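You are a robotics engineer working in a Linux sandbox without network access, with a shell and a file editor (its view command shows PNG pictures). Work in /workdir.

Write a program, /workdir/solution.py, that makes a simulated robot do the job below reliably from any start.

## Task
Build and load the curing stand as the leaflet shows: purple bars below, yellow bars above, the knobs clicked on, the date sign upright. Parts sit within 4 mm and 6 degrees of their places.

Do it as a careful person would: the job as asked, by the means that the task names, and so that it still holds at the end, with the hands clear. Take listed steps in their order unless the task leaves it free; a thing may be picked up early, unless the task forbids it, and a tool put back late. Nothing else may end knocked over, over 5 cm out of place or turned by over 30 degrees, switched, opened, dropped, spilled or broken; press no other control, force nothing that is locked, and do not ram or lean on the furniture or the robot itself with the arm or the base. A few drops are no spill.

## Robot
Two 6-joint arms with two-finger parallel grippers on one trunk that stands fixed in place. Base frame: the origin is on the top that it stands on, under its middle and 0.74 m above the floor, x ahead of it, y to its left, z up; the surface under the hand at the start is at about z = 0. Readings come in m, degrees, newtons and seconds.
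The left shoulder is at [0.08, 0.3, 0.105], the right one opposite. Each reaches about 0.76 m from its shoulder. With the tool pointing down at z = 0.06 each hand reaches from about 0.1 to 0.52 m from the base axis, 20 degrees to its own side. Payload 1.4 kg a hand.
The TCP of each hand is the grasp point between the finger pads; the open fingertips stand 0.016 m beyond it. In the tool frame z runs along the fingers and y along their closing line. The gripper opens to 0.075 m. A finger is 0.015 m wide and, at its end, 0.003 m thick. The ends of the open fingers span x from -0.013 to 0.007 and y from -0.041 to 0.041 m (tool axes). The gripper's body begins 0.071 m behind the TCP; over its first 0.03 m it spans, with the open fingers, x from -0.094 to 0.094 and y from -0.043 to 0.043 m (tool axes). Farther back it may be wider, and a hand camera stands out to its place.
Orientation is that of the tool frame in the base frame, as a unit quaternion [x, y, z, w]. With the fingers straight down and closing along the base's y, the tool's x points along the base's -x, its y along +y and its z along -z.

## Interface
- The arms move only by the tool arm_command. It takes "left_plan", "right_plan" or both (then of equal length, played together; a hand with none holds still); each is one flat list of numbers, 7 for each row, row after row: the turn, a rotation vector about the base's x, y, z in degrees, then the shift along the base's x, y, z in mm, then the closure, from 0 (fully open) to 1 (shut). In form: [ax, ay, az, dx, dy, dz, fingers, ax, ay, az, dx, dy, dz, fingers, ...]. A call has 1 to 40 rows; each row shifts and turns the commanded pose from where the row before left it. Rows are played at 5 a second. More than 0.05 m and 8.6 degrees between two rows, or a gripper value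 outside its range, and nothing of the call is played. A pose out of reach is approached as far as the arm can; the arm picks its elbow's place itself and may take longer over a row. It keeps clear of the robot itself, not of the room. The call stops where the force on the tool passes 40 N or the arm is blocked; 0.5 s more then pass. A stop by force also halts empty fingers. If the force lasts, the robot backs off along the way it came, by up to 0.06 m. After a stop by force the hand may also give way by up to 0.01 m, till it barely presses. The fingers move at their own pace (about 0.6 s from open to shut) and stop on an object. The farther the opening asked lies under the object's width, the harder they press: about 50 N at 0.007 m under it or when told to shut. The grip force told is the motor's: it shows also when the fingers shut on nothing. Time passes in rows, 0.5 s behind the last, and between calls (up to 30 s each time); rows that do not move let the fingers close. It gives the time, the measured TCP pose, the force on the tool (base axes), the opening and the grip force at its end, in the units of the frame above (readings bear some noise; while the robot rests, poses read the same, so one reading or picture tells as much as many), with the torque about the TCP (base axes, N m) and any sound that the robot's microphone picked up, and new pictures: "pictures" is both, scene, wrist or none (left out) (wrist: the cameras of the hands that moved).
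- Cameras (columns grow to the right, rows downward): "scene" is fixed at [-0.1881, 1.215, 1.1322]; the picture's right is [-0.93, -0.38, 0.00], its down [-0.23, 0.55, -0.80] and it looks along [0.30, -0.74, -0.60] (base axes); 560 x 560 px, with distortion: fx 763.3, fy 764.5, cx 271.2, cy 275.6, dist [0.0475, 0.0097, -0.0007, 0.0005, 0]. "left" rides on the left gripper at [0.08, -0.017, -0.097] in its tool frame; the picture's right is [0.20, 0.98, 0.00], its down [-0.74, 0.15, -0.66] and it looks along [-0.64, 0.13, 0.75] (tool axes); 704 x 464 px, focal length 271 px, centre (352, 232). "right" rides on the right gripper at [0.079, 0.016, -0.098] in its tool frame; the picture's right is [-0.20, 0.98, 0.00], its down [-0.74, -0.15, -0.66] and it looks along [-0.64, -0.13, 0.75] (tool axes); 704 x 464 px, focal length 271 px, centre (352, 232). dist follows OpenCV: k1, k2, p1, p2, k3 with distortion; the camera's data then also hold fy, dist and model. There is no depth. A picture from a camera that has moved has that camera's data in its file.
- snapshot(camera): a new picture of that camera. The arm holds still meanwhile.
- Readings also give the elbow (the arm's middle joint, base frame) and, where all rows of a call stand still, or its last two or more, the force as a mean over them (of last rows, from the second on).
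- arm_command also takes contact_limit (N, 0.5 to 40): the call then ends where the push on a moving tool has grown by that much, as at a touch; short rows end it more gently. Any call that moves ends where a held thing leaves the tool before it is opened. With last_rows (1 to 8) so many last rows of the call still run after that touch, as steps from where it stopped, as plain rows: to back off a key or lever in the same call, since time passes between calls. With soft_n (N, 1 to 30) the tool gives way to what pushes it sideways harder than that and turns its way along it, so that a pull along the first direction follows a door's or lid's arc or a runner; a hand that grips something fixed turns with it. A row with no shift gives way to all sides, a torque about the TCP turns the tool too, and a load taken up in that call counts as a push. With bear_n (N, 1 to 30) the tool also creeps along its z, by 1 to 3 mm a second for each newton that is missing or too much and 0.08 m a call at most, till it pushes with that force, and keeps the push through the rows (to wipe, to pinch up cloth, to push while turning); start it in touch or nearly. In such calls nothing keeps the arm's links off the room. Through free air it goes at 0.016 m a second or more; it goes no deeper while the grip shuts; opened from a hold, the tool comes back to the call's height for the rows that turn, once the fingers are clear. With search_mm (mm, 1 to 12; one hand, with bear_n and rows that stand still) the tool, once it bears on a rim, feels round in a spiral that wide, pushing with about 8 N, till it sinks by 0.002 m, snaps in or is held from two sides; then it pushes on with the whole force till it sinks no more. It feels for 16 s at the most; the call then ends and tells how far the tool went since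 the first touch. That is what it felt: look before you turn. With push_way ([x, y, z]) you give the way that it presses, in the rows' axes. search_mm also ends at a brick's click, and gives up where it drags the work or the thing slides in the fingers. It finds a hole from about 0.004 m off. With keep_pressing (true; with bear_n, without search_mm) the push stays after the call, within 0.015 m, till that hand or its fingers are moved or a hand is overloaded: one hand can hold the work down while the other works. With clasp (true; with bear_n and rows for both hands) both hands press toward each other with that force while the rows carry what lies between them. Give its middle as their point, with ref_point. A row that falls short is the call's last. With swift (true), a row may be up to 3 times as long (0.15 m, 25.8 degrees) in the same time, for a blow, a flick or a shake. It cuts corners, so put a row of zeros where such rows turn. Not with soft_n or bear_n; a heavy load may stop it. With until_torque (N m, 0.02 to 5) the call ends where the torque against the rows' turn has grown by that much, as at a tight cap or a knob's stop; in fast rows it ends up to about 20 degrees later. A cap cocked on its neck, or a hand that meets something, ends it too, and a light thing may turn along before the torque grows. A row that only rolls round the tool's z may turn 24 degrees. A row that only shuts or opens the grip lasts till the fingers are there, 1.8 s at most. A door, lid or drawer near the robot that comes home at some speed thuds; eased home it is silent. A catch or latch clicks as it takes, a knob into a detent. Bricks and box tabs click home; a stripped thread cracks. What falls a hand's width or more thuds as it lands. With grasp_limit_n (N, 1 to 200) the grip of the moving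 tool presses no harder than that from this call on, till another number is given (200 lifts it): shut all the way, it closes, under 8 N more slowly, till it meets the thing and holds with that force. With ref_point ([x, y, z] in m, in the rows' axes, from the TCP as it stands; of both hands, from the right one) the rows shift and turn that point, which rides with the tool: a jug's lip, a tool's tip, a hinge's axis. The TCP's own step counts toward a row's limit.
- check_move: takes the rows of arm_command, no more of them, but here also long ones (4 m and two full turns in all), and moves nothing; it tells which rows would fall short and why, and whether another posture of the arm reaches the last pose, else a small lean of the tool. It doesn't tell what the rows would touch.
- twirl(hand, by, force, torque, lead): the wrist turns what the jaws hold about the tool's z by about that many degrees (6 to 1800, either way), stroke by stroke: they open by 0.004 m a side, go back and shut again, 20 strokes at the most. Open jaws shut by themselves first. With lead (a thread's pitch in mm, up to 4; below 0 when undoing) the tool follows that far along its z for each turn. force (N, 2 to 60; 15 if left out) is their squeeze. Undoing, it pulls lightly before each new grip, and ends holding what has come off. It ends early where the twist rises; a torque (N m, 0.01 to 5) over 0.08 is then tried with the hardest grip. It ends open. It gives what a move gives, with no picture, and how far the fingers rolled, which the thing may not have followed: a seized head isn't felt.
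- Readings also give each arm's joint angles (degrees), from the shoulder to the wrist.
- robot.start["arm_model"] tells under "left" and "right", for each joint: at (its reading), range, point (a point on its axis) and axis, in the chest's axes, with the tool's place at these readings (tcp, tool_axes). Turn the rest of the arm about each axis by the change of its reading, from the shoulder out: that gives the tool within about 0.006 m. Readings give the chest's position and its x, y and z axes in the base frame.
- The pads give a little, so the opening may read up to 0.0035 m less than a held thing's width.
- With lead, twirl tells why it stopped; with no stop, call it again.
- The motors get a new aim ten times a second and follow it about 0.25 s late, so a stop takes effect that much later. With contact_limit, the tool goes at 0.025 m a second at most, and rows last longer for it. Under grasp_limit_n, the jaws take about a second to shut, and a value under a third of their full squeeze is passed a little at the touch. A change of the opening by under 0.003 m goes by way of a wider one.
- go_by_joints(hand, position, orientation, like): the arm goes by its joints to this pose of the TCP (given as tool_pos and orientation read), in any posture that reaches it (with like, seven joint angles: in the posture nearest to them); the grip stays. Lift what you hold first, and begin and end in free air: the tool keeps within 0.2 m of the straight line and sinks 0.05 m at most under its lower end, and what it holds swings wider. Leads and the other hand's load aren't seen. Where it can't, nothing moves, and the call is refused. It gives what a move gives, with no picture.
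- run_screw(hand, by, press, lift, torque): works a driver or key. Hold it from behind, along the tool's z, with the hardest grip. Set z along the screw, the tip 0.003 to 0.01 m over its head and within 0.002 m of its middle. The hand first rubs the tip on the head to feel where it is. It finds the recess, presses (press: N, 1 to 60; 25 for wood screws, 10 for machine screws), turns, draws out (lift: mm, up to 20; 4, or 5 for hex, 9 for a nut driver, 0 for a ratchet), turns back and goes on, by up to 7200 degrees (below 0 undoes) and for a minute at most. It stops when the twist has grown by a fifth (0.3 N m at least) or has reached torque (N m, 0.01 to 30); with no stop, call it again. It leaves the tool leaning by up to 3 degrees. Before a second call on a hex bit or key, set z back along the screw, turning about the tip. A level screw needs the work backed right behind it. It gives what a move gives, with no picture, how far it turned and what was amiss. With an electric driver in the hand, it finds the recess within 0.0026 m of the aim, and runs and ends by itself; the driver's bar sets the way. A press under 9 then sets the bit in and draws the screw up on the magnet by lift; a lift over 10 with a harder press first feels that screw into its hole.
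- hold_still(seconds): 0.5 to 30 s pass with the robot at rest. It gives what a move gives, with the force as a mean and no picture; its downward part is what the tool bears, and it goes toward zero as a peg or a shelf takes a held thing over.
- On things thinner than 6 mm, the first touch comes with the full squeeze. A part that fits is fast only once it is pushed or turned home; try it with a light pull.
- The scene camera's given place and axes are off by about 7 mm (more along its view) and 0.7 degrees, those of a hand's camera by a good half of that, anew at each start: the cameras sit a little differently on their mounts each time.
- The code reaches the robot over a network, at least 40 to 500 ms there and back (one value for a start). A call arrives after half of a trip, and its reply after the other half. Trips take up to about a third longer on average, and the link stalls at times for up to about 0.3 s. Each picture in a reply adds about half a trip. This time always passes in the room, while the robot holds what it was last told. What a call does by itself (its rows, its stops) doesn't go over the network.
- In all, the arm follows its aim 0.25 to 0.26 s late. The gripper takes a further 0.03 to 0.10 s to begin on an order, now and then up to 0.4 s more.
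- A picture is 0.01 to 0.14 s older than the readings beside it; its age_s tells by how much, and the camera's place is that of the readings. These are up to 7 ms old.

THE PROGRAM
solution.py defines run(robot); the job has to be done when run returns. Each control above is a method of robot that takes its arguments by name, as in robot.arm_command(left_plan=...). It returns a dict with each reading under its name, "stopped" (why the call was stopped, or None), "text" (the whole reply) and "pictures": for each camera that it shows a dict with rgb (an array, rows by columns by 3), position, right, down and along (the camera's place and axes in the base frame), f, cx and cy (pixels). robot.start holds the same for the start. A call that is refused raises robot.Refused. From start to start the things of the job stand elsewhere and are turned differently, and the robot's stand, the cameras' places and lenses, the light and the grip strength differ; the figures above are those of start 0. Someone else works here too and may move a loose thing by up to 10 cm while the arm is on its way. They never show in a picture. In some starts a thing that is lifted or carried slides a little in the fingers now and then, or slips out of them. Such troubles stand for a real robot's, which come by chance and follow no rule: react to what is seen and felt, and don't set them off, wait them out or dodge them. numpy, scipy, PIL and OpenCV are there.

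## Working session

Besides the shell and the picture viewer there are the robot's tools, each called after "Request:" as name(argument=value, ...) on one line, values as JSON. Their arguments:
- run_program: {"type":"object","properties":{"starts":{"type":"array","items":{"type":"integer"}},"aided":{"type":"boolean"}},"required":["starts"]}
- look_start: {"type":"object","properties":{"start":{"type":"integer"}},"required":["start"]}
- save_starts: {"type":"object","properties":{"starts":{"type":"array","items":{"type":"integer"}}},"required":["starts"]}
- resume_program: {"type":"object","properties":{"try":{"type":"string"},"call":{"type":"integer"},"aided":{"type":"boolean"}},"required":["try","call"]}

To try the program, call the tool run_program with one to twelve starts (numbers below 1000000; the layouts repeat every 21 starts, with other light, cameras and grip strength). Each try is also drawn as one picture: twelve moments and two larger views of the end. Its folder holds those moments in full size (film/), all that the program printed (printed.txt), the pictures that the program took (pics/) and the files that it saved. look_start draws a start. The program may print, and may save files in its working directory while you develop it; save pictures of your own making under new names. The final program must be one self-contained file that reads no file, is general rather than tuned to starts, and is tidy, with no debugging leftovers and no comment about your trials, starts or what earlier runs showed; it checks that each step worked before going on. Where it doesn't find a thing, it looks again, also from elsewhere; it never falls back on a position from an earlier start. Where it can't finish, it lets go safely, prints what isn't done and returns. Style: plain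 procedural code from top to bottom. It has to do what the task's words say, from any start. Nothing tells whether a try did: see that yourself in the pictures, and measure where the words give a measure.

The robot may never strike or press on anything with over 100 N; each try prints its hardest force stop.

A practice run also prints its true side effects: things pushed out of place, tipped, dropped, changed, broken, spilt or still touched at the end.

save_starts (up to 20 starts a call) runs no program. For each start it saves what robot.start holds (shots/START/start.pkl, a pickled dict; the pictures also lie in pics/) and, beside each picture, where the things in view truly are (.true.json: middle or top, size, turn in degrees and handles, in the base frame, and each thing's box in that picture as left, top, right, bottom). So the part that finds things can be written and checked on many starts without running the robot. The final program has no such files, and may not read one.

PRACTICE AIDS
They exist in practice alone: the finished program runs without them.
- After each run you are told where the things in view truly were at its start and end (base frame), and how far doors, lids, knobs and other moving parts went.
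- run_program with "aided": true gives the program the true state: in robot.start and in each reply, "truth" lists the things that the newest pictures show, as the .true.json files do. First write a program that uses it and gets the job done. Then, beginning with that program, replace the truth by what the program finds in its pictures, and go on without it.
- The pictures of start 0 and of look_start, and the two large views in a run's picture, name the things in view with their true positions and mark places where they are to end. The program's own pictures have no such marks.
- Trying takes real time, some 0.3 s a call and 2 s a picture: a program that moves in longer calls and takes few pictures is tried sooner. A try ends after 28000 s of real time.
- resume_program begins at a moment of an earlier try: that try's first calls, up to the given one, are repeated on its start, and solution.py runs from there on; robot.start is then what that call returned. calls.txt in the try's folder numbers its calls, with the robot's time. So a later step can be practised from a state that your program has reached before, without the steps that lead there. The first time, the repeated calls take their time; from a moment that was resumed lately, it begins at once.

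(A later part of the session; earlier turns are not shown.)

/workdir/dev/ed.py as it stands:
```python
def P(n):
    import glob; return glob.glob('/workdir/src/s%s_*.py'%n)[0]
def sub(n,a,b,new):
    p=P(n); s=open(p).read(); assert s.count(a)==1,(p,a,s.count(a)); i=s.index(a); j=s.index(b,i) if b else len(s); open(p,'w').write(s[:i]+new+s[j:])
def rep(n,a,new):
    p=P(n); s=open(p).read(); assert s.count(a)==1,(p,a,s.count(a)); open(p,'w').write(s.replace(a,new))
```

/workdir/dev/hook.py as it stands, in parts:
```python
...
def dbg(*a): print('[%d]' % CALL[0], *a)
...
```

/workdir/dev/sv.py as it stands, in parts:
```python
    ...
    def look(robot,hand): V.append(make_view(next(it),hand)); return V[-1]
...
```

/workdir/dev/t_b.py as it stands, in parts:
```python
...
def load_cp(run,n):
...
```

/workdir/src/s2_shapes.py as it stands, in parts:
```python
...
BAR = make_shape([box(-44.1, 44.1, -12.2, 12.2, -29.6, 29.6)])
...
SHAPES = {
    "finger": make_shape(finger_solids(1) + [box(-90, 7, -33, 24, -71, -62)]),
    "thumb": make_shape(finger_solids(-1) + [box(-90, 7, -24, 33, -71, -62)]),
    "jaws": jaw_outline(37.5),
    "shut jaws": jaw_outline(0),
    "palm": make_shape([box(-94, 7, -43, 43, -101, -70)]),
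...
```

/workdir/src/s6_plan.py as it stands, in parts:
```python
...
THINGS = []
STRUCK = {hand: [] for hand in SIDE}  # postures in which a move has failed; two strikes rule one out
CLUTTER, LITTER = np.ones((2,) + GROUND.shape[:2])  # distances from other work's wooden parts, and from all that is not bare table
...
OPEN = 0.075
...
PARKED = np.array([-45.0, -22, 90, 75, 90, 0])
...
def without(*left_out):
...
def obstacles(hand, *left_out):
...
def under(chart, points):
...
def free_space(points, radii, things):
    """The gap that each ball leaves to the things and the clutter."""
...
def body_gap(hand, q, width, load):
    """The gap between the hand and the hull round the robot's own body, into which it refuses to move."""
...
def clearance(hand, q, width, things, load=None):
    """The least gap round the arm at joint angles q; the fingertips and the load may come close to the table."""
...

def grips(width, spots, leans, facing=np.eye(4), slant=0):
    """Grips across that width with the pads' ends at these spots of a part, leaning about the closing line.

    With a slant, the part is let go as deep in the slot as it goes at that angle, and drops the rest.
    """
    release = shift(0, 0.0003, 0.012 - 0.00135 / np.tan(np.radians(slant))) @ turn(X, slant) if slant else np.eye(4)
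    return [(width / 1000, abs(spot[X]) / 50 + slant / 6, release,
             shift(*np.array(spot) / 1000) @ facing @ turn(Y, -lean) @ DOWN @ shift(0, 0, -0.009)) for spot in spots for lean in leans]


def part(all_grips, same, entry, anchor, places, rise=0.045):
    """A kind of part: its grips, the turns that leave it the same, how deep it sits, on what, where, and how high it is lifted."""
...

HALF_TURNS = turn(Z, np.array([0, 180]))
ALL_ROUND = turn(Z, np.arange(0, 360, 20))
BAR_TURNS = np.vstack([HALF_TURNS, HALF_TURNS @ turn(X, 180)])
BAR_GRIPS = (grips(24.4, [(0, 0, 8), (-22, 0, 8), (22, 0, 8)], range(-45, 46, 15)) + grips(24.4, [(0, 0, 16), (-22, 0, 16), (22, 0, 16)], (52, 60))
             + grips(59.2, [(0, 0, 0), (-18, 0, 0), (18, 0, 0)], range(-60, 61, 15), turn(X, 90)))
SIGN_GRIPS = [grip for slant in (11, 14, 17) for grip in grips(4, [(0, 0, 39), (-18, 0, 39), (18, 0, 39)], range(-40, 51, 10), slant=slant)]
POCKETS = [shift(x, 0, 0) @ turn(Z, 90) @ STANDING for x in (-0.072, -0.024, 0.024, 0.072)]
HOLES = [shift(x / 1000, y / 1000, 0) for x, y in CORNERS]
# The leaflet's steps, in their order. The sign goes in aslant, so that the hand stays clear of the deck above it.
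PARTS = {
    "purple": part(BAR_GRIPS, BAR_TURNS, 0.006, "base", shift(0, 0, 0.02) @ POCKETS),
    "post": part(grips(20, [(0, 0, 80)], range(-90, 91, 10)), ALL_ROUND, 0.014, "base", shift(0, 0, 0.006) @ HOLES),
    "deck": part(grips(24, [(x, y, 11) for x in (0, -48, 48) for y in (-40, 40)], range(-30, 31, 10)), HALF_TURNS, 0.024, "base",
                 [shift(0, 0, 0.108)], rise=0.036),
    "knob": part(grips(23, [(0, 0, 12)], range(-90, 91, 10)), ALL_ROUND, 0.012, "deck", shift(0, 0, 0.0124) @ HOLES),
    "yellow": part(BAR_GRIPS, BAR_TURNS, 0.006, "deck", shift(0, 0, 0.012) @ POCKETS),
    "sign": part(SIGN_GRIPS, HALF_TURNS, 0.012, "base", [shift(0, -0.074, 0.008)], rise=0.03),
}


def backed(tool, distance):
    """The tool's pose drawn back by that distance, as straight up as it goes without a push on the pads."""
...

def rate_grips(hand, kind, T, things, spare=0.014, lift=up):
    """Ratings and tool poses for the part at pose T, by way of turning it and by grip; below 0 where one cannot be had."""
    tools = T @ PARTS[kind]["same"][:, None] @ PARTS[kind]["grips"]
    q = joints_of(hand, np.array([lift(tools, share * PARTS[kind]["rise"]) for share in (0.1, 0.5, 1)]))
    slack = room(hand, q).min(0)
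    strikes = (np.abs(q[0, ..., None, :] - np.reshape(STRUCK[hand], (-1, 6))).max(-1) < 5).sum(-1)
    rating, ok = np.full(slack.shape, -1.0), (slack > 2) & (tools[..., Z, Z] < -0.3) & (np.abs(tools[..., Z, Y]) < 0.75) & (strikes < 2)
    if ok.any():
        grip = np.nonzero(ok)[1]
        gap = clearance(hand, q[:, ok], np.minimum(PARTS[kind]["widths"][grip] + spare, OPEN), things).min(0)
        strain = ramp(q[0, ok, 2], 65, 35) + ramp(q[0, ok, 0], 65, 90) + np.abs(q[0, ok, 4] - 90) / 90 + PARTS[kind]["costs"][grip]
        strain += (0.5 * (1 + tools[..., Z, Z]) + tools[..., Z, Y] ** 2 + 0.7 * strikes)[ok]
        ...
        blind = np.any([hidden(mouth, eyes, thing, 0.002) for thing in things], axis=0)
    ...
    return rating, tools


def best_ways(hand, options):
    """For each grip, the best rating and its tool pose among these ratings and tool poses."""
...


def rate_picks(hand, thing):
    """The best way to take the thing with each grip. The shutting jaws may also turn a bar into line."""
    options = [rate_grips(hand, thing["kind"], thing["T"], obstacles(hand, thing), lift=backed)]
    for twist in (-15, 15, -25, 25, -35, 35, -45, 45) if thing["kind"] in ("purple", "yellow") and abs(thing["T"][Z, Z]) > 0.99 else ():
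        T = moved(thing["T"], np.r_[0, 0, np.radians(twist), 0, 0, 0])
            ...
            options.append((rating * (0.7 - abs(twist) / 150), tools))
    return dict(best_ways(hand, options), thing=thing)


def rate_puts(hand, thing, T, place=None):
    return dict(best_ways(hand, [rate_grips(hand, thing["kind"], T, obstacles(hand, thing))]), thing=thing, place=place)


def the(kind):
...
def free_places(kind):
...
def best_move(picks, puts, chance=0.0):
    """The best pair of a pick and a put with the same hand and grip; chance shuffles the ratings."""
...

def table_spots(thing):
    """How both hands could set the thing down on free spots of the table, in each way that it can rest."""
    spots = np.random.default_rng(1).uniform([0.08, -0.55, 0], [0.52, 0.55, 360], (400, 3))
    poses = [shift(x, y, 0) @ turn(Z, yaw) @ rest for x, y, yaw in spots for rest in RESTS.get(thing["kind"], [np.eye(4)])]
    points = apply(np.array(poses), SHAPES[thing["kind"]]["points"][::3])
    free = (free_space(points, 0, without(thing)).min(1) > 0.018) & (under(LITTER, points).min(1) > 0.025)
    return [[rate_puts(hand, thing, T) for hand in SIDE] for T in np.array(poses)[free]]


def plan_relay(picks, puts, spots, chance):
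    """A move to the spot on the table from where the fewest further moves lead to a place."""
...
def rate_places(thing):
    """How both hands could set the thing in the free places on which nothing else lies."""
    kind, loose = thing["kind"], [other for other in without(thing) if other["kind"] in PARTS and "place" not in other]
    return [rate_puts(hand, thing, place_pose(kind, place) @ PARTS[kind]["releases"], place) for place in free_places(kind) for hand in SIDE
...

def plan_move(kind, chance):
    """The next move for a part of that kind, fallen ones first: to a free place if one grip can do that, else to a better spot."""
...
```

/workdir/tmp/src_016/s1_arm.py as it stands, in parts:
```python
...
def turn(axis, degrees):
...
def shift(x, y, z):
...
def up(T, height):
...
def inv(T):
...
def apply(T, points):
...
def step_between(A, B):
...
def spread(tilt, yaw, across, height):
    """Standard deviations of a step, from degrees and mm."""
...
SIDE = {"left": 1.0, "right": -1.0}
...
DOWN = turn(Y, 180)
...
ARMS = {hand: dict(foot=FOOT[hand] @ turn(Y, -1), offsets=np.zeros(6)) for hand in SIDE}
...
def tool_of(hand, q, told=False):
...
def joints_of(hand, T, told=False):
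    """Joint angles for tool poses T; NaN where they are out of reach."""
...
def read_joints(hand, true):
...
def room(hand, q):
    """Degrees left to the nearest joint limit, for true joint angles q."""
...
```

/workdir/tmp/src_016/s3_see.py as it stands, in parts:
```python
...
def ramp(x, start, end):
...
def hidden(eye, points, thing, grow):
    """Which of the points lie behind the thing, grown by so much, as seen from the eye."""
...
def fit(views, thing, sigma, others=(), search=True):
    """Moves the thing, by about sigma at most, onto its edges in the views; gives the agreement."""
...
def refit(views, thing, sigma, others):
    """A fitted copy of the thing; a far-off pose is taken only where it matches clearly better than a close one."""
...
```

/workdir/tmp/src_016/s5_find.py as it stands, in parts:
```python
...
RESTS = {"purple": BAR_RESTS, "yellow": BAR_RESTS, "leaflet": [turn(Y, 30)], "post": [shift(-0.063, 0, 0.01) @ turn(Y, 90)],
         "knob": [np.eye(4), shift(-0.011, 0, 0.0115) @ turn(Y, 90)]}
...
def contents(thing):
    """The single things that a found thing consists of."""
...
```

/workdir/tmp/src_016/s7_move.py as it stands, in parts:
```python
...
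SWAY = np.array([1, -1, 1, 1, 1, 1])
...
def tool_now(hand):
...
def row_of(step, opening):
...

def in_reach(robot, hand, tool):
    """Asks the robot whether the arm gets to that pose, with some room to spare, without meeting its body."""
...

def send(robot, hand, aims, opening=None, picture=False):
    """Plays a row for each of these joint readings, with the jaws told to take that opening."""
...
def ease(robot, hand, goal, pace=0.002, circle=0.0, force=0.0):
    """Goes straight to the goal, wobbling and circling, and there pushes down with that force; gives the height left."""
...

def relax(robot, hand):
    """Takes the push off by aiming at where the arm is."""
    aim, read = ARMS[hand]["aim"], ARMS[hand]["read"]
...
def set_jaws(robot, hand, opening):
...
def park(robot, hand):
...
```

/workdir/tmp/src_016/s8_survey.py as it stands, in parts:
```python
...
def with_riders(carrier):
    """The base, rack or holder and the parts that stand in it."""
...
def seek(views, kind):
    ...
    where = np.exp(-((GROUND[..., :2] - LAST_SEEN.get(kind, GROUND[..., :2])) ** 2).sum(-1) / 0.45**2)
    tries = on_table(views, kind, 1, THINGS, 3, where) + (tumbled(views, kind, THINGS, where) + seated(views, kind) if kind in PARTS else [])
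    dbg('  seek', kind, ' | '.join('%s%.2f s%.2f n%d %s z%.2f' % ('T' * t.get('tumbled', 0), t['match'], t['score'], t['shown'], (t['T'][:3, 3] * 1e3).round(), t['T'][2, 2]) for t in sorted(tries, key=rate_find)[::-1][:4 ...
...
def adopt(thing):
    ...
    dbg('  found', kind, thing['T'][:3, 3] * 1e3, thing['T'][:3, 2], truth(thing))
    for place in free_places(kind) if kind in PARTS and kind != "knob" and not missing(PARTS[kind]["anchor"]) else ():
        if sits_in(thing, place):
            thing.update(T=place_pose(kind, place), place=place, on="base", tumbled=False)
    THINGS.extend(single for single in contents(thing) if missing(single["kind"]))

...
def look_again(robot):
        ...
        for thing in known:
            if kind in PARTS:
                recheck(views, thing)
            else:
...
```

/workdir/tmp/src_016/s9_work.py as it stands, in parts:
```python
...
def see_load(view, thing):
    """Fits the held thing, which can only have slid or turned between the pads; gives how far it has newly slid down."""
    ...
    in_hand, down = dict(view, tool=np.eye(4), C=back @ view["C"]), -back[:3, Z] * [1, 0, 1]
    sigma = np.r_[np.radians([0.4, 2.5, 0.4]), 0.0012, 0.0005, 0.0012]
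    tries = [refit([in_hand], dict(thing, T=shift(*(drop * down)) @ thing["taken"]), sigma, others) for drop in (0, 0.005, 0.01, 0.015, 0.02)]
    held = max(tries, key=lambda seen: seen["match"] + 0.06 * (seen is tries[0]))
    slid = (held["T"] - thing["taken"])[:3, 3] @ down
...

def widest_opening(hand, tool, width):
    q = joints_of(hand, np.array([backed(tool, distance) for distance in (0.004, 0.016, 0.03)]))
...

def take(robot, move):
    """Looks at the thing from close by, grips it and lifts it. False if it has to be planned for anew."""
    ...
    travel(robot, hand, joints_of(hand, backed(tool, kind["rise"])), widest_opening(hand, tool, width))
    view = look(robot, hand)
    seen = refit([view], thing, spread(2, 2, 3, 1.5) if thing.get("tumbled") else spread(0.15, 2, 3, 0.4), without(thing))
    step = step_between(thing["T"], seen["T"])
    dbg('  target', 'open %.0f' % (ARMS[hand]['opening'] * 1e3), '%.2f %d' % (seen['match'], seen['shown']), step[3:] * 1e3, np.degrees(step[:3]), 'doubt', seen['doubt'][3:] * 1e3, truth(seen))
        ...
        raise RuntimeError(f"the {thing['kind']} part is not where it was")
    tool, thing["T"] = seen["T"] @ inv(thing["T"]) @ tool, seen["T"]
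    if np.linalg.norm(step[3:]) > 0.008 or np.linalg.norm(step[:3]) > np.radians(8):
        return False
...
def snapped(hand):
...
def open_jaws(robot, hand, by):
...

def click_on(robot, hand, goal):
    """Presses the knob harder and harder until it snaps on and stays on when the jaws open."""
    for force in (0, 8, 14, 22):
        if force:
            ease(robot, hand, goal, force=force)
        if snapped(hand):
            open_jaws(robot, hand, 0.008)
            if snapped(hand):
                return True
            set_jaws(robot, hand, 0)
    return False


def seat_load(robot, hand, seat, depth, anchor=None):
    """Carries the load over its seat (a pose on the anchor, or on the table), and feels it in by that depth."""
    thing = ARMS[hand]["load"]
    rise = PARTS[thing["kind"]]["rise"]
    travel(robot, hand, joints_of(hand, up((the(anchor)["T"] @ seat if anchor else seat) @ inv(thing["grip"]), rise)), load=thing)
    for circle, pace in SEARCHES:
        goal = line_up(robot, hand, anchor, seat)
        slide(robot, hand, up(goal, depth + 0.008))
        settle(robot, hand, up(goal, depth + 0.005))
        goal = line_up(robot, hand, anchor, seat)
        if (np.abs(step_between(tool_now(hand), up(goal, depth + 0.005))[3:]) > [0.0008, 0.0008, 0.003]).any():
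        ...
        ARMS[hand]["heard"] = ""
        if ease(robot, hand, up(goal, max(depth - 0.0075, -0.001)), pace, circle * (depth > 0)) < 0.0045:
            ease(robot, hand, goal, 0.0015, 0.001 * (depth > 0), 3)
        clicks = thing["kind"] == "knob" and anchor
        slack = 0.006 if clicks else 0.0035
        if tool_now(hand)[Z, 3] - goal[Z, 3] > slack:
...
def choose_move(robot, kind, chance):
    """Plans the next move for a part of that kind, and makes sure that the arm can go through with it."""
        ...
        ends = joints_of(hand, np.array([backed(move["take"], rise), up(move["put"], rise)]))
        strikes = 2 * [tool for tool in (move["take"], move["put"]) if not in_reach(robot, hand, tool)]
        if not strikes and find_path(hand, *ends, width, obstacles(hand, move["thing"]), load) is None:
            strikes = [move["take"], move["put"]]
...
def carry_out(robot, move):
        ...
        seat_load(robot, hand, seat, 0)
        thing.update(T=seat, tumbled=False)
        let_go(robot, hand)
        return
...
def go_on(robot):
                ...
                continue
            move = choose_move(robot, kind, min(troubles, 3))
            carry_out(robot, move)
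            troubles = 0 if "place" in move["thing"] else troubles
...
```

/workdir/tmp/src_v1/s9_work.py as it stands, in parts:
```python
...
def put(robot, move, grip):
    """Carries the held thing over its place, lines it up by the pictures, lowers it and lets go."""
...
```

View /workdir/tmp/m.png

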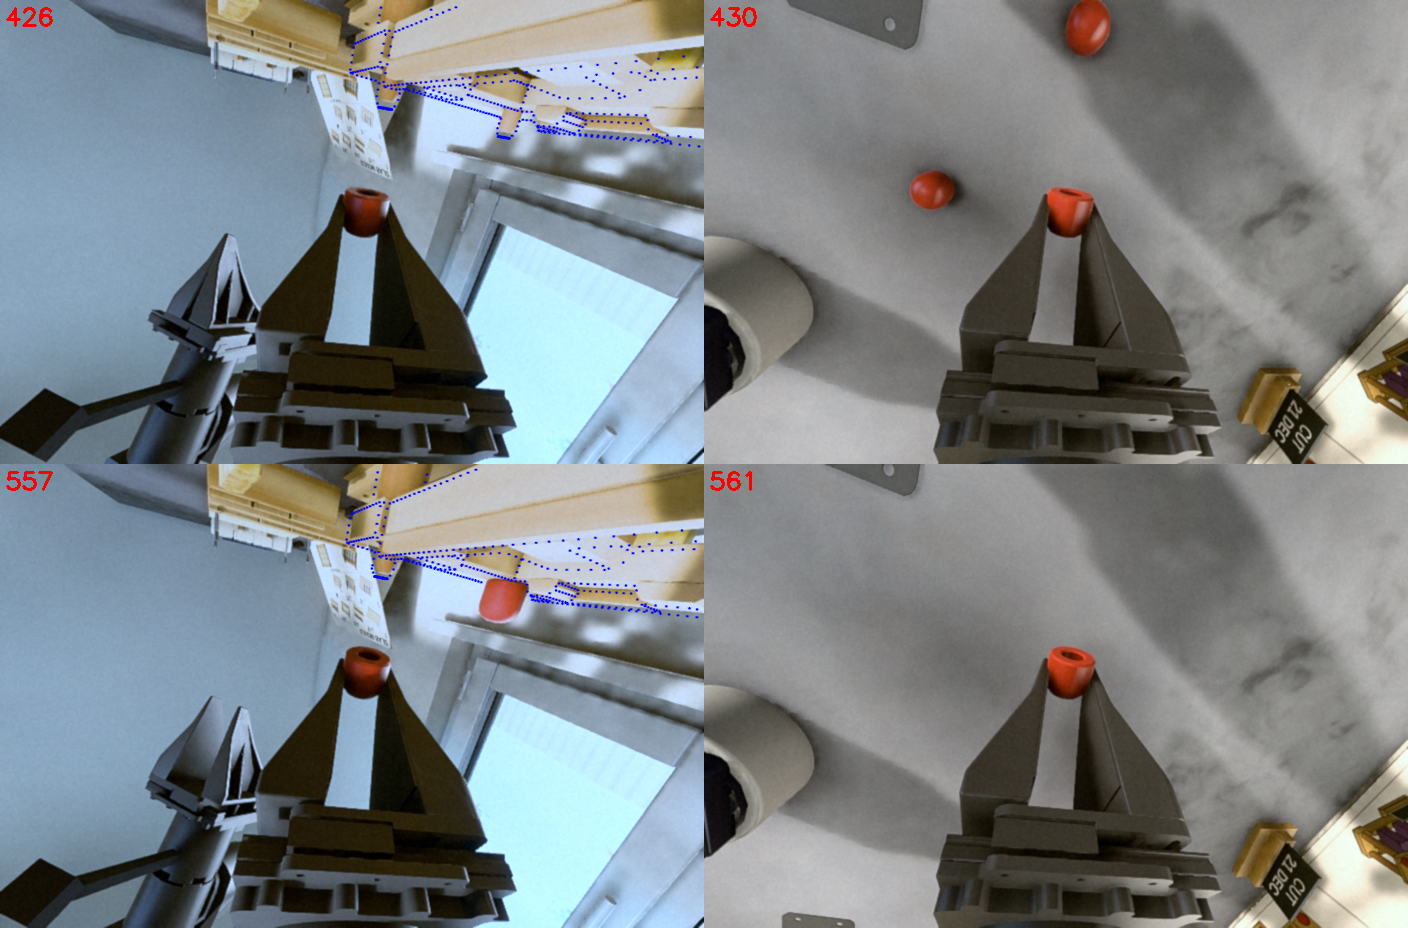

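```bash
cd /workdir/dev; export OMP_NUM_THREADS=1 OPENBLAS_NUM_THREADS=1; grep -n "in PARTS" ../src/*.py | cut -c1-170; python - <<'E'
from ed import *
# grips
sub(6,'BAR_GRIPS = (','SIGN_GRIPS','''BAR_GRIPS = (grips(24.4, [(x, 0, 8) for x in (0, -22, 22)], range(-45, 46, 15)) + grips(24.4, [(x, 0, 16) for x in (0, -22, 22)], (52, 60))
             + grips(59.2, [(x, 0, 0) for x in (0, -18, 18)], range(-60, 61, 15), turn(X, 90))
             + grips(24.4, [(-34, 0, 14), (34, 0, 14)], range(-50, 51, 10)))
''')
rep(6,'''# The leaflet's steps, in their order. The sign goes in aslant, so that the hand stays clear of the deck above it.
PARTS = {
''','''# The sign goes in aslant, so that the hand stays clear of the deck above it.
PARTS = {
    "base": part(grips(24, [(0, 40, 19)] + [(x, y, 19) for x in (-48, 48) for y in (-40, 40)], range(-30, 31, 10)), np.eye(4)[None], 0, None, [], rise=0.03),
''')
rep(6,'''rise=0.03),
}
''','''rise=0.03),
}
STEPS = ("purple", "post", "deck", "knob", "yellow", "sign")
''')
sub(6,'def rate_grips(','def best_ways(','''def grip_gap(hand, q, opening, things):
    """The least gap on the way to a grip, for joint angles at the grip and above it; at the grip itself it may be tight."""
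    gap = clearance(hand, q, opening, things)
    return np.minimum(4 * gap[0], gap[1:].min(0))


def widest_opening(hand, tool, width):
    q = joints_of(hand, np.array([backed(tool, distance) for distance in (0, 0.004, 0.016, 0.03)]))
    openings = np.minimum(width + np.array([0.06, 0.045, 0.035, 0.027, 0.02, 0.014]), OPEN)
    return openings[np.argmax([min(grip_gap(hand, q, opening, obstacles(hand)), 0.008) for opening in openings])]


def rate_grips(hand, kind, T, things, spare=0.014, lift=up):
    """Ratings and tool poses for the part at pose T, by way of turning it and by grip; below 0 where one cannot be had."""
    tools = T @ PARTS[kind]["same"][:, None] @ PARTS[kind]["grips"]
    q = joints_of(hand, np.array([lift(tools, share * PARTS[kind]["rise"]) for share in (0, 0.1, 0.5, 1)]))
    slack, cameras = room(hand, q).min(0), up(tools, 0.02) @ ARMS[hand]["mount"]
    strikes = (np.abs(q[0, ..., None, :] - np.reshape(STRUCK[hand], (-1, 6))).max(-1) < 5).sum(-1)
    ok = (slack > 2) & (tools[..., Z, Z] < -0.3) & (np.abs(tools[..., Z, Y]) < 0.75) & (cameras[..., Z, Z] < 0.25) & (strikes < 2)
    rating = np.full(slack.shape, -1.0)
    if ok.any():
        grip = np.nonzero(ok)[1]
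        gap = grip_gap(hand, q[:, ok], np.minimum(PARTS[kind]["widths"][grip] + spare, OPEN), things)
        strain = ramp(q[0, ok, 2], 65, 35) + ramp(q[0, ok, 0], 65, 90) + np.abs(q[0, ok, 4] - 90) / 90 + PARTS[kind]["costs"][grip]
        strain += (0.5 * (1 + tools[..., Z, Z]) + tools[..., Z, Y] ** 2 + ramp(cameras[..., Z, Z], -0.15, 0.25) + 0.7 * strikes)[ok]
        mouth = up(T, PARTS[kind]["entry"] + 0.004).reshape(-1, 4, 4)[0, :3, 3]
        blind = np.any([hidden(mouth, cameras[ok, :3, 3], thing, 0.002) for thing in things], axis=0)
        worth = 5 + 2 * ramp(gap, 0.002, 0.012) + ramp(slack[ok], 3, 12) - strain - 0.7 * blind
        rating[ok] = np.where(gap > 0.003, np.maximum(worth, 0.1), -1)
    return rating, tools


''')
sub(6,'    for twist in (-15','    return dict(best_ways(hand, options), thing','''    for pivot in (0, -0.034, 0.034) if thing["kind"] in ("purple", "yellow") and abs(thing["T"][Z, Z]) > 0.99 else ():
        for twist in (-15, 15, -25, 25, -35, 35, -45, 45) if pivot == 0 or options[0][0].max() < 5 else ():
            T = thing["T"] @ shift(pivot, 0, 0) @ turn(Z, twist) @ shift(-pivot, 0, 0)
            if free_space(apply(T, BAR["points"]), 0, obstacles(hand, thing)).min() > 0.004:
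                rating, tools = rate_grips(hand, thing["kind"], T, obstacles(hand), 0.015 + 0.0007 * abs(twist))
                options.append((rating * (0.7 - abs(twist) / 150), tools))
''')
rep(6,'''    poses = [shift(x, y, 0) @ turn(Z, yaw) @ rest for x, y, yaw in spots for rest in RESTS.get(thing["kind"], [np.eye(4)])]
    points = apply(np.array(poses), SHAPES[thing["kind"]]["points"][::3])
    free = (free_space(points, 0, without(thing)).min(1) > 0.018) & (under(LITTER, points).min(1) > 0.025)
    return [[rate_puts(hand, thing, T) for hand in SIDE] for T in np.array(poses)[free]]
''','''    rests = RESTS.get(thing["kind"], [np.eye(4)])[:1 if thing["kind"] == "knob" else 3]
    poses = np.array([shift(x, y, 0) @ turn(Z, yaw) @ rest for x, y, yaw in spots for rest in rests])
    points = apply(poses, SHAPES[thing["kind"]]["points"][::3])
    free = (free_space(points, 0, without(thing)).min(1) > 0.018) & (under(LITTER, points).min(1) > 0.025)
    return [[rate_puts(hand, thing, T) for hand in SIDE] for T in poses[free]]
''')
rep(6,'if other["kind"] in PARTS and','if other["kind"] in STEPS and')
sub(6,'def plan_move(',None,'''def room_for_sign(T):
    """How well a hand could set the sign into the finished stand, with the base at pose T."""
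    anchors = dict(base=T, deck=T @ PARTS["deck"]["places"][0])
    stand = [dict(kind=kind, T=anchors[PARTS[kind]["anchor"]] @ place) for kind in STEPS[:-1] for place in PARTS[kind]["places"]]
    gone = [thing for thing in THINGS if thing["kind"] in PARTS]
    slot = T @ PARTS["sign"]["places"][0] @ PARTS["sign"]["releases"]
    ratings = [rate_grips(hand, "sign", slot, obstacles(hand, *gone) + stand + [dict(kind="base", T=T)])[0] for hand in SIDE]
    return np.sort(ratings, axis=None)[-15:].mean()


def plan_shift(base, chance):
    """A short move of the empty base to where the hands have more room for the sign."""
    puts = []
    for way in np.radians(range(0, 360, 20)):
        for yaw in (-16, -8, 0, 8, 16):
            T = shift(0.041 * np.cos(way), 0.041 * np.sin(way), 0) @ base["T"] @ turn(Z, yaw)
            if free_space(apply(T, SHAPES["base"]["points"][::3]), 0, without(base)).min() > 0.01 and (gain := room_for_sign(T)) > 0:
                puts += [rate_puts(hand, base, T) for hand in SIDE]
                puts[-2:] = [dict(put, ratings=put["ratings"] * gain**2 / 50) for put in puts[-2:]]
    return best_move([rate_picks(hand, base) for hand in SIDE], puts, chance)


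def plan_move(kind, chance):
    """The next move for a part of that kind, fallen ones first: to a free place if one grip can do that, else to a better spot."""
    loose = [thing for thing in THINGS if thing["kind"] == kind and "place" not in thing]
    for group in ([thing for thing in loose if thing.get("tumbled")], loose):
        options = [(thing, [rate_picks(hand, thing) for hand in SIDE], rate_places(thing)) for thing in group]
        # A knob that lies on its side would sit askew in the grip, so it is stood up first.
        moves = [best_move(picks, puts, chance) for thing, picks, puts in options if kind != "knob" or thing["T"][Z, Z] > 0.999]
        move = max(moves, key=lambda move: move["rating"], default=dict(rating=0))
        for thing, picks, puts in options:
            if move["rating"] == 0 and max(pick["ratings"].max() for pick in picks) > 0:
                move = plan_shift(thing, chance) if kind == "base" else plan_relay(picks, puts, table_spots(thing), chance)
        if move["rating"] > 0:
            return move
    raise RuntimeError(f"no hand can move a {kind} part" if loose else f"no loose {kind} part is in sight")
''')
sub(7,'def in_reach(','def send(','')
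s=open(P(7)).read()+'''

def in_reach(robot, hand, tool, opening):
    """Asks the robot whether the arm gets to that pose, with some room to spare, without meeting its body."""
    if body_gap(hand, joints_of(hand, tool), OPEN, None) < 0.02:  # the answer holds for the jaws as they stand
        park(robot, hand)
        set_jaws(robot, hand, opening)
    goal = read_joints(hand, joints_of(hand, tool))
    raised = np.r_[goal[0], PARKED[1:5], goal[5]]
    aims = np.vstack([np.linspace(ARMS[hand]["aim"], raised, 8)[1:], np.linspace(raised, goal, 4)[1:], goal + 1.2 * SWAY, goal - 1.2 * SWAY])
    poses = tool_of(hand, aims, told=True)
    rows = [row_of(step_between(A, B), opening) for A, B in zip([ARMS[hand]["command"], *poses], poses)]
    text = robot.check_move(**{hand + "_plan": np.ravel(rows).tolist()})["text"]
    dbg('  reach', text[:200]) if 'every row' not in text else None
    return not any(f"{len(rows) - k} (row" in text for k in range(3))
'''
open(P(7),'w').write(s)
rep(8,'if kind in PARTS else [])','if kind in STEPS else [])')
rep(8,'if kind in PARTS and kind != "knob"','if kind in STEPS and kind != "knob"')
rep(8,'            if kind in PARTS:\n','            if kind in STEPS:\n')
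sub(9,'def widest_opening(','def take(','')
rep(9,'''        strikes = 2 * [tool for tool in (move["take"], move["put"]) if not in_reach(robot, hand, tool)]
''','''        openings = widest_opening(hand, move["take"], width), min(width + 0.014, OPEN)
        strikes = 2 * [tool for tool, opening in zip((move["take"], move["put"]), openings) if not in_reach(robot, hand, tool, opening)]
''')
E
cat > t_b4.py <<'E'
from t_b import *
for run,n,kind in (('016_start43',447,'yellow'),('016_start53',46,'base'),('016_start49',[int(f[-6:-3]) for f in glob.glob('../runs/016_start49/cp6*.pk')][0],'knob')):
    load_cp(run,n); t0=time.time(); print(run,'room %.1f'%room_for_sign(the('base')['T']),'%.1fs'%(time.time()-t0))
    for _ in range(3):
        t0=time.time()
        try: m=plan_move(kind,0)
        except RuntimeError as e: print(e); break
        h=m['hand']; T=m['put']@inv(PARTS[kind]['grips'][m['grip']]); w=PARTS[kind]['widths'][m['grip']]; o=widest_opening(h,m['take'],w)
        print(' ',kind,h,m['grip'],m['place'],'%.1f'%m['rating'],m['thing']['T'][:3,3]*1e3,'->',T[:3,3]*1e3,joints_of(h,m['take']).round(),joints_of(h,m['put']).round(),'open %.0f body %.0f'%(o*1e3,1e3*body_gap(h,joints_of(h,m['take']),o,None)),'%.1fs'%(time.time()-t0))
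        if kind=='base': print(np.degrees(step_between(m['thing']['T'],T)[2]),room_for_sign(T)); break
        m['thing'].update(T=T,tumbled=False,**({} if m['place'] is None else dict(place=m['place'])))
        if not free_places(kind): break
E
python t_b4.py
```

```text
../src/s6_plan.py:253:    kind, loose = thing["kind"], [other for other in without(thing) if other["kind"] in PARTS and "place" not in other]
../src/s8_survey.py:92:    steps = np.array([step_between(thing["T"] @ same, place_pose(kind, place)) for same in PARTS[kind]["same"]])
../src/s8_survey.py:119:    tries = on_table(views, kind, 1, THINGS, 3, where) + (tumbled(views, kind, THINGS, where) + seated(views, kind) if kind in PARTS else [])
../src/s8_survey.py:128:    for place in free_places(kind) if kind in PARTS and kind != "knob" and not missing(PARTS[kind]["anchor"]) else ():
../src/s8_survey.py:165:            if kind in PARTS:
../src/s9_work.py:264:        kind, move = next((kind for kind in PARTS if free_places(kind)), None), None
../src/s9_work.py:289:    left = [f"{len(free_places(kind))} x {kind}" for kind in PARTS if free_places(kind)]
016_start43 room 7.0 0.2s
  yellow right 72 2 11.8 [ 179.2 -362.4   29.6] -> [ 313.9 -146.1  150.2] [-27. -30. 143.  49.  99.  23.] [ 29.   8.  87.  70. 100.  29.] open 75 body 2 1.8s
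  yellow left 63 0 8.7 [ 107.2 -189.5   29.6] -> [317.  -50.2 150.1] [ 77.  18. 107.  17.  76. -16.] [ 68.  18.  76.  67. 125.  60.] open 59 body 21 1.4s
016_start53 room -1.0 0.2s
  base left 3 None 15.5 [229.9 329.2   0. ] -> [261.3 355.6   0. ] [  5.  -8. 136.  53.  90. -91.] [  -1.   -3.  131.   53.   90. -105.] open 75 body 66 10.2s
-7.999999948223633 6.874390464583177
016_start49 room 7.1 0.2s
no hand can move a knob part
```

```bash
cd /workdir/dev; export OMP_NUM_THREADS=1 OPENBLAS_NUM_THREADS=1; python - <<'E'
from ed import *
sub(6,'def grips(','HALF_TURNS =','''def grips(width, spots, leans, facing=np.eye(4), slant=0, final=True):
    """Grips across that width with the pads' ends at these spots of a part, leaning about the closing line.

    With a slant, the part is let go as deep in the slot as it goes at that angle, and drops the rest.
    A grip that is not final only serves to bring a fallen part to a better spot.
    """
    release = shift(0, 0.0003, 0.012 - 0.00135 / np.tan(np.radians(slant))) @ turn(X, slant) if slant else np.eye(4)
    return [(width / 1000, abs(spot[X]) / 50 + slant / 6, release, final,
             shift(*np.array(spot) / 1000) @ facing @ turn(Y, -lean) @ DOWN @ shift(0, 0, -0.009)) for spot in spots for lean in leans]


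def part(all_grips, same, entry, anchor, places, rise=0.045):
    """A kind of part: its grips, the turns that leave it the same, how deep it sits, on what, where, and how high it is lifted."""
    widths, costs, releases, final, poses = map(np.array, zip(*all_grips))
    return dict(widths=widths, costs=costs - costs.min(), releases=releases, final=final, grips=poses,
                same=same, entry=entry, anchor=anchor, places=places, rise=rise)


''')
rep(6,'''grips(24.4, [(-34, 0, 14), (34, 0, 14)], range(-50, 51, 10)))
''','''grips(24.4, [(-34, 0, 8), (34, 0, 8)], range(-50, 51, 10)))
POST_GRIPS = grips(20, [(0, 0, 80)], range(-90, 91, 10)) + grips(20, [(0, 0, z) for z in (30, 55, 95)], (-90, -70, 70, 90), final=False)
KNOB_GRIPS = (grips(23, [(0, 0, 12)], range(-40, 41, 10)) + grips(23, [(0, 0, 12)], (-90, -75, -65, -55, 55, 65, 75, 90), final=False)
              + [grip for side in (-90, 90) for grip in grips(22.7, [(0, 0, 11.35)], (0, 10), turn(X, side), final=False)])
''')
rep(6,'part(grips(20, [(0, 0, 80)], range(-90, 91, 10)), ALL','part(POST_GRIPS, ALL')
rep(6,'part(grips(23, [(0, 0, 12)], range(-90, 91, 10)), ALL','part(KNOB_GRIPS, ALL')
rep(6,'''    return np.minimum(4 * gap[0], gap[1:].min(0))''','''    return np.min([4 * gap[0], gap[1:].min(0), body_gap(hand, q[0], opening, None)], 0)''')
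rep(6,'''    return dict(best_ways(hand, [rate_grips(hand, thing["kind"], T, obstacles(hand, thing))]), thing=thing, place=place)''',
'''    rating, tools = rate_grips(hand, thing["kind"], T, obstacles(hand, thing))
    rating[:, ~PARTS[thing["kind"]]["final"] & (place is not None)] = -1
    return dict(best_ways(hand, [(rating, tools)]), thing=thing, place=place)''')
rep(6,'''    rests = RESTS.get(thing["kind"], [np.eye(4)])[:1 if thing["kind"] == "knob" else 3]
''','''    rests = RESTS.get(thing["kind"], [np.eye(4)])
    if thing["kind"] == "knob":  # a knob that is let go on its rim rights itself
        rests = rests[:1] if upright(thing) else [shift(0, 0, 0.0043) @ turn(Y, 22), rests[1]]
''')
rep(6,'''def table_spots(''','''def upright(thing):
    return thing["T"][Z, Z] > 0.999


def table_spots(''')
rep(6,'if kind != "knob" or thing["T"][Z, Z] > 0.999]','if kind != "knob" or upright(thing)]')
rep(9,'''        thing.update(T=seat, tumbled=False)
''','''        thing.update(T=shift(*seat[:2, 3], 0) if thing["kind"] == "knob" and seat[Z, Z] > 0.5 else seat, tumbled=False, shifted=True)
''')
E
python t_b4.py
```

```text
016_start43 room 7.0 0.3s
  yellow right 19 2 9.6 [ 179.2 -362.4   29.6] -> [ 313.9 -146.1  150.2] [-16. -40. 150.  50. 113.  46.] [ 33.  -3. 101.  58. 106.  31.] open 75 body 14 2.2s
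  yellow left 63 0 8.2 [ 107.2 -189.5   29.6] -> [317.  -50.2 150.1] [ 77.  18. 108.  16.  76. -16.] [ 68.  18.  78.  66. 125.  60.] open 51 body 21 1.7s
016_start53 room -1.0 0.2s
  base left 3 None 15.5 [229.9 329.2   0. ] -> [261.3 355.6   0. ] [  5.  -8. 136.  53.  90. -91.] [  -1.   -3.  131.   53.   90. -105.] open 75 body 66 9.9s
-7.999999948223633 6.865199268826809
016_start49 room 7.1 0.2s
  knob left 18 None 14.2 [383.7 229.6  13.5] -> [466.5 427.1  11.5] [ 13.   8. 122.  31.  82. -30.] [-12.  37.  80.  63.  90. -82.] open 37 body 119 33.6s
  knob left 12 None 15.3 [466.5 427.1  11.5] -> [292.9 192.1   4.3] [-17.  16. 117.  13.  92.   2.] [ -5.  -4. 147.  31.  58. 102.] open 75 body 185 32.4s
  knob left 6 None 15.5 [292.9 192.1   4.3] -> [ 162.6 -118.3    4.3] [ 32.  11. 117.  54.  91. -43.] [ 72.  14. 121.   6.  87.  20.] open 75 body 106 36.8s
```

```bash
cd /workdir/dev; export OMP_NUM_THREADS=1 OPENBLAS_NUM_THREADS=1; python - <<'E'
from ed import *
rep(9,'''    sigma = np.r_[np.radians([0.4, 2.5, 0.4]), 0.0012, 0.0005, 0.0012]
    tries = [refit([in_hand], dict(thing, T=shift(*(drop * down)) @ thing["taken"]), sigma, others) for drop in (0, 0.005, 0.01, 0.015, 0.02)]
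''','''    if thing["kind"] == "knob":  # too small and round to show a tilt, or a slide along the line of sight
        tries = [dict(thing, T=thing["taken"])]
        fit([in_hand], tries[0], np.r_[np.radians([0.2, 0.2, 0.2]), 0.0012, 0.0005, 0.0003], others)
    else:
        sigma = np.r_[np.radians([0.4, 2.5, 0.4]), 0.0012, 0.0005, 0.0012]
        tries = [refit([in_hand], dict(thing, T=shift(*(drop * down)) @ thing["taken"]), sigma, others) for drop in np.arange(5) * 0.005]
''')
rep(9,'''def take(robot, move):''','''def see_target(view, thing):
    """A fitted copy of the thing that is to be taken; a fallen knob is tried in all the ways that it can rest."""
    resting = spread(0.15, 2, 3, 0.4)
    tries = [refit([view], thing, spread(2, 2, 3, 1.5) if thing.get("tumbled") else resting, without(thing))]
    if thing["kind"] == "knob" and thing.get("tumbled"):
        spot = shift(*(thing["T"] @ [0, 0, 0.011, 1])[:2], 0)
        poses = [spot, *(spot @ turn(Z, np.arange(0, 360, 20)) @ RESTS["knob"][1])]
        tries += [refit([view], dict(thing, T=T, tumbled=False), resting, without(thing)) for T in poses]
    dbg('  tries', ' '.join('%.2f' % t['match'] for t in tries)) if len(tries) > 1 else None
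    return max(tries, key=lambda seen: seen["match"] + 0.03 * (seen is tries[0]))


def take(robot, move):''')
rep(9,'''    view = look(robot, hand)
    seen = refit([view], thing, spread(2, 2, 3, 1.5) if thing.get("tumbled") else spread(0.15, 2, 3, 0.4), without(thing))
''','''    seen = see_target(look(robot, hand), thing)
''')
rep(9,'''    tool, thing["T"] = seen["T"] @ inv(thing["T"]) @ tool, seen["T"]
''','''    tool = seen["T"] @ inv(thing["T"]) @ tool
    thing.update(seen)
''')
sub(9,'def click_on(','def seat_load(','''def click_on(robot, hand, goal):
    """Presses the knob harder and harder until it snaps on and stays on when the jaws open."""
    for force in (3, 8, 13):
        ease(robot, hand, goal, 0.0015, 0.001 * (force < 5), force)
        if snapped(hand):
            open_jaws(robot, hand, 0.008)
            if snapped(hand):
                return True
            set_jaws(robot, hand, 0)
        elif tool_now(hand)[Z, 3] - goal[Z, 3] > 0.006:
            break
    return False


def sinks_in(robot, hand, goal, depth):
    """Pushes the load home lightly; False if it stays above its seat by more than it has slid in the fingers."""
    if tool_now(hand)[Z, 3] - goal[Z, 3] < max(depth - 0.003, 0.0035):
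        ease(robot, hand, goal, 0.0015, 0.001 * (depth > 0), 3)
    height = tool_now(hand)[Z, 3] - goal[Z, 3]
    return height < 0.0035 or height - see_load(look(robot, hand), ARMS[hand]["load"]) < 0.0035


''')
sub(9,'        if ease(robot, hand, up(goal, max(depth','        relax(robot, hand)\n        back_out','''        ease(robot, hand, up(goal, max(depth - 0.0075, -0.001)), pace, circle * (depth > 0))
        if click_on(robot, hand, goal) if thing["kind"] == "knob" and anchor else sinks_in(robot, hand, goal, depth):
            return
''')
rep(8,'''    THINGS.extend(single for single in contents(thing)''','''    thing["tumbled"] = thing.get("tumbled") or kind == "knob"
    THINGS.extend(single for single in contents(thing)''')
rep(9,'''        kind, move = next((kind for kind in PARTS if free_places(kind)), None), None
''','''        kind, move = next((kind for kind in STEPS if free_places(kind)), None), None
''')
rep(9,'''            move = choose_move(robot, kind, min(troubles, 3))
''','''            base = the("base")
            if len(with_riders(base)) == 1 and "shifted" not in base and troubles < 3 and room_for_sign(base["T"]) < 4:
                kind = "base"
            move = choose_move(robot, kind, min(troubles, 3))
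''')
rep(9,'for kind in PARTS if free_places(kind)]','for kind in STEPS if free_places(kind)]')
E
grep -n "tumbled" ../src/*.py | cut -c1-200; cat sv.py; grep -n "survey" ../runs/016_*/printed.txt | cut -c1-330
```

```text
../src/s5_find.py:106:def tumbled(views, kind, known, where):
../src/s5_find.py:108:    tries = [dict(kind=kind, T=T, score=score, tumbled=True) for score, T in likely_tumbles(views, kind, known, where)]
../src/s6_plan.py:314:    for group in ([thing for thing in loose if thing.get("tumbled")], loose):
../src/s8_survey.py:103:    return thing["match"] * thing["shown"] / (thing["shown"] + 25) + 0.3 * thing["score"] - 0.04 * thing.get("tumbled", 0)
../src/s8_survey.py:109:    seats = [dict(kind=kind, T=place_pose(kind, place), tumbled=True) for place in places]
../src/s8_survey.py:119:    tries = on_table(views, kind, 1, THINGS, 3, where) + (tumbled(views, kind, THINGS, where) + seated(views, kind) if kind in STEPS else [])
../src/s8_survey.py:120:    dbg('  seek', kind, ' | '.join('%s%.2f s%.2f n%d %s z%.2f' % ('T' * t.get('tumbled', 0), t['match'], t['score'], t['shown'], (t['T'][:3, 3] * 1e3).round(), t['T'][2, 2]) fo
../src/s8_survey.py:130:            thing.update(T=place_pose(kind, place), place=place, on="base", tumbled=False)
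../src/s8_survey.py:131:    thing["tumbled"] = thing.get("tumbled") or kind == "knob"
../src/s9_work.py:55:    tries = [refit([view], thing, spread(2, 2, 3, 1.5) if thing.get("tumbled") else resting, without(thing))]
../src/s9_work.py:56:    if thing["kind"] == "knob" and thing.get("tumbled"):
../src/s9_work.py:59:        tries += [refit([view], dict(thing, T=T, tumbled=False), resting, without(thing)) for T in poses]
../src/s9_work.py:196:        thing.update(T=seen["T"], tumbled=True)
../src/s9_work.py:233:        thing.update(T=shift(*seat[:2, 3], 0) if thing["kind"] == "knob" and seat[Z, Z] > 0.5 else seat, tumbled=False, shifted=True)
../src/s9_work.py:237:    thing.update(T=place_pose(thing["kind"], move["place"]), place=move["place"], on="base", tumbled=False)
../src/s9_work.py:251:        thing.update(T=tool_now(hand) @ thing["grip"], tumbled=True)
from lg import *
import s8_survey as S, s4_cal
from s8_survey import *
import time
S.dbg=print
def survey_views(run):
    L=log(run); r0=L[0][2]
    CALIBRATION[:]=0
    for hand in SIDE:
        ARMS[hand].clear(); ARMS[hand].update(foot=FOOT[hand]@turn(1,-1),offsets=np.zeros(6),mount=inv(told_tool(r0,hand))@told_camera(r0['pictures'][hand]))
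    R=[L[n][2] for n in pics(L)[:16]]
    return L,[dict(r,pictures={k:dict(p,rgb=cv2.imdecode(p['rgb'],1)) for k,p in r['pictures'].items()}) for r in R]
def replay(run):
    L,R=survey_views(run); it=iter(R); V=[]
    S.swing_to=lambda *a: None
    def look(robot,hand): V.append(make_view(next(it),hand)); return V[-1]
    S.look=look; S.survey(None); return L,V
if __name__=='__main__':
    f0=S.find
    def find(views,kind,*a,**k):
        out=f0(views,kind,*a,**k); print(kind,[(t['T'][:2,3].round(3),round(np.degrees(np.arctan2(t['T'][1,0],t['T'][0,0]))),round(t['score'],2),round(t['match'],2)) for t in out]); return out
    S.find=find
    t=time.time(); L,V=replay(sys.argv[1]); print(time.time()-t)
    for t in L[0][2]['truth']: print(t['name'],t['centre'],t['yaw'])
    show([draw(V[k],THINGS,scale=1) for k in (8,11,12,13,14,15)],2)
../runs/016_start43/printed.txt:1:[46] survey purple 0.89 purple 0.93 purple 0.89 purple 0.86 knob 0.97 knob 0.93 knob 0.91 knob 0.92 full rack 0.88 base 0.91 deck 0.89 yellow 0.93 yellow 0.96 yellow 0.90 yellow 0.95 holder 0.78
../runs/016_start47/printed.txt:1:[46] survey purple 0.91 purple 0.92 purple 0.87 purple 0.85 knob 0.93 knob 0.94 knob 0.92 knob 0.94 full rack 0.89 base 0.91 deck 0.90 yellow 0.93 yellow 0.95 yellow 0.93 yellow 0.89 holder 0.78
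../runs/016_start48/printed.txt:1:[46] survey purple 0.88 purple 0.88 purple 0.86 purple 0.88 knob 0.96 knob 0.96 knob 0.93 knob 0.95 base 0.91 deck 0.89 yellow 0.97 yellow 0.99 yellow 0.94 yellow 0.98 holder 0.81
../runs/016_start49/printed.txt:1:[46] survey purple 0.90 purple 0.91 purple 0.85 purple 0.87 knob 0.95 knob 0.96 knob 0.92 knob 0.95 base 0.89 deck 0.88 yellow 0.98 yellow 0.93 yellow 0.97 yellow 0.95 holder 0.79
../runs/016_start50/printed.txt:1:[46] survey purple 0.88 purple 0.92 purple 0.76 purple 0.85 knob 0.95 knob 0.87 knob 0.92 knob 0.83 full rack 0.87 base 0.90 deck 0.88 yellow 0.95 yellow 0.97 yellow 0.97 yellow 0.97 holder 0.75
../runs/016_start51/printed.txt:1:[46] survey purple 0.92 purple 0.90 purple 0.90 purple 0.91 knob 0.95 knob 0.95 knob 0.94 knob 0.89 full rack 0.84 base 0.90 deck 0.87 yellow 0.92 yellow 0.86 yellow 0.91 yellow 0.91 holder 0.75
../runs/016_start53/printed.txt:1:[46] survey purple 0.94 purple 0.92 purple 0.85 purple 0.83 knob 0.94 knob 0.96 knob 0.95 knob 0.87 full rack 0.88 base 0.90 deck 0.89 yellow 0.94 yellow 0.90 yellow 0.93 yellow 0.91 holder 0.72
../runs/016_start54/printed.txt:1:[46] survey purple 0.91 purple 0.89 purple 0.92 purple 0.91 knob 0.99 knob 0.99 knob 0.99 knob 0.98 full rack 0.86 base 0.90 deck 0.90 yellow 0.92 yellow 0.99 yellow 0.88 yellow 0.91 holder 0.80
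../runs/016_start55/printed.txt:1:[46] survey purple 0.93 purple 0.92 purple 0.88 purple 0.84 knob 0.97 knob 0.96 knob 0.95 knob 0.89 full rack 0.84 base 0.91 deck 0.91 yellow 0.98 yellow 0.96 yellow 0.96 yellow 0.95 holder 0.74
```

```bash
cd /workdir/dev; export OMP_NUM_THREADS=1 OPENBLAS_NUM_THREADS=1; (python sv.py 016_start49 > ../tmp/o49.txt 2>&1 &) ; python sv.py 016_start48 2>&1 | grep -i "rack\|post" | cut -c1-250; sleep 8; grep -i "rack\|post" ../tmp/o49.txt | cut -c1-250; grep -n "rack\|found" ../runs/016_start48/printed.txt | head -12 | cut -c1-250
```

```text
full rack [(array([ 0.36, -0.13]), 85, np.float32(0.51), np.float64(0.3))]
full rack [(array([ 0.36, -0.14]), 85, np.float32(0.51), np.float64(0.32))]
corner post [0.431, -0.323, 0.07] -91.0
corner post [0.417, -0.363, 0.069] -101.0
corner post [0.407, -0.412, 0.069] -101.0
corner post [0.397, -0.461, 0.069] -101.0
post knob [0.177, 0.056, 0.011] -151.0
full rack [(array([ 0.28, -0.08]), 89, np.float32(0.48), np.float64(0.36))]
full rack [(array([ 0.37, -0.12]), 89, np.float32(0.47), np.float64(0.37))]
corner post [0.411, -0.282, 0.069] -97.0
corner post [0.405, -0.331, 0.069] -97.0
corner post [0.398, -0.381, 0.069] -97.0
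corner post [0.392, -0.43, 0.069] -97.0
post knob [0.493, 0.242, 0.011] -76.0
3:[87]   seek rack 0.70 s0.54 n1859 [ 408. -391.   -0.] z1.00 | 0.39 s0.52 n1382 [665. 699.  -0.] z1.00 | 0.38 s0.53 n1179 [462. 789.  -0.] z1.00 | 0.37 s0.56 n1231 [406. 773.  -0.] z1.00
4:[87]   found rack [ 407.67 -391.33   -0.  ] [-0.  0.  1.] TRUE post [ 407. -412.   69.] yaw -101.0 tilt 0
6:[87]   found post [ 414.53 -368.71    5.71] [-0. -0.  1.] TRUE post [ 417. -363.   69.] yaw -101.0 tilt 0
8:[87]   found post [ 403.73 -417.65    5.61] [-0. -0.  1.] TRUE post [ 407. -412.   69.] yaw -101.0 tilt 0
10:[87]   found post [ 424.79 -319.78    5.99] [ 0. -0.  1.] TRUE post [ 427. -315.   69.] yaw -93.0 tilt 0
12:[87]   found post [ 392.53 -466.81    5.75] [0. 0. 1.] TRUE post [ 397. -461.   69.] yaw -101.0 tilt 0
53:[190]   found purple [274.7  317.42  30.49] [ 0.   -0.02  1.  ] TRUE bar [271. 321.  30.] yaw -23.0 tilt 0
54:[190]   follow rack 0.87 0.87 [-0.25  0.61  0.  ]
196:[439]   found deck [316.2  -90.98 112.51] [-0.02 -0.25  0.97] TRUE deck [316. -89. 121.] yaw -94.0 tilt 14
197:[439]   follow rack 0.81 0.81 [-3.45 -0.06 -0.  ]
342:[708]   follow rack 0.77 0.77 [-0.11  0.1  -0.  ]
```

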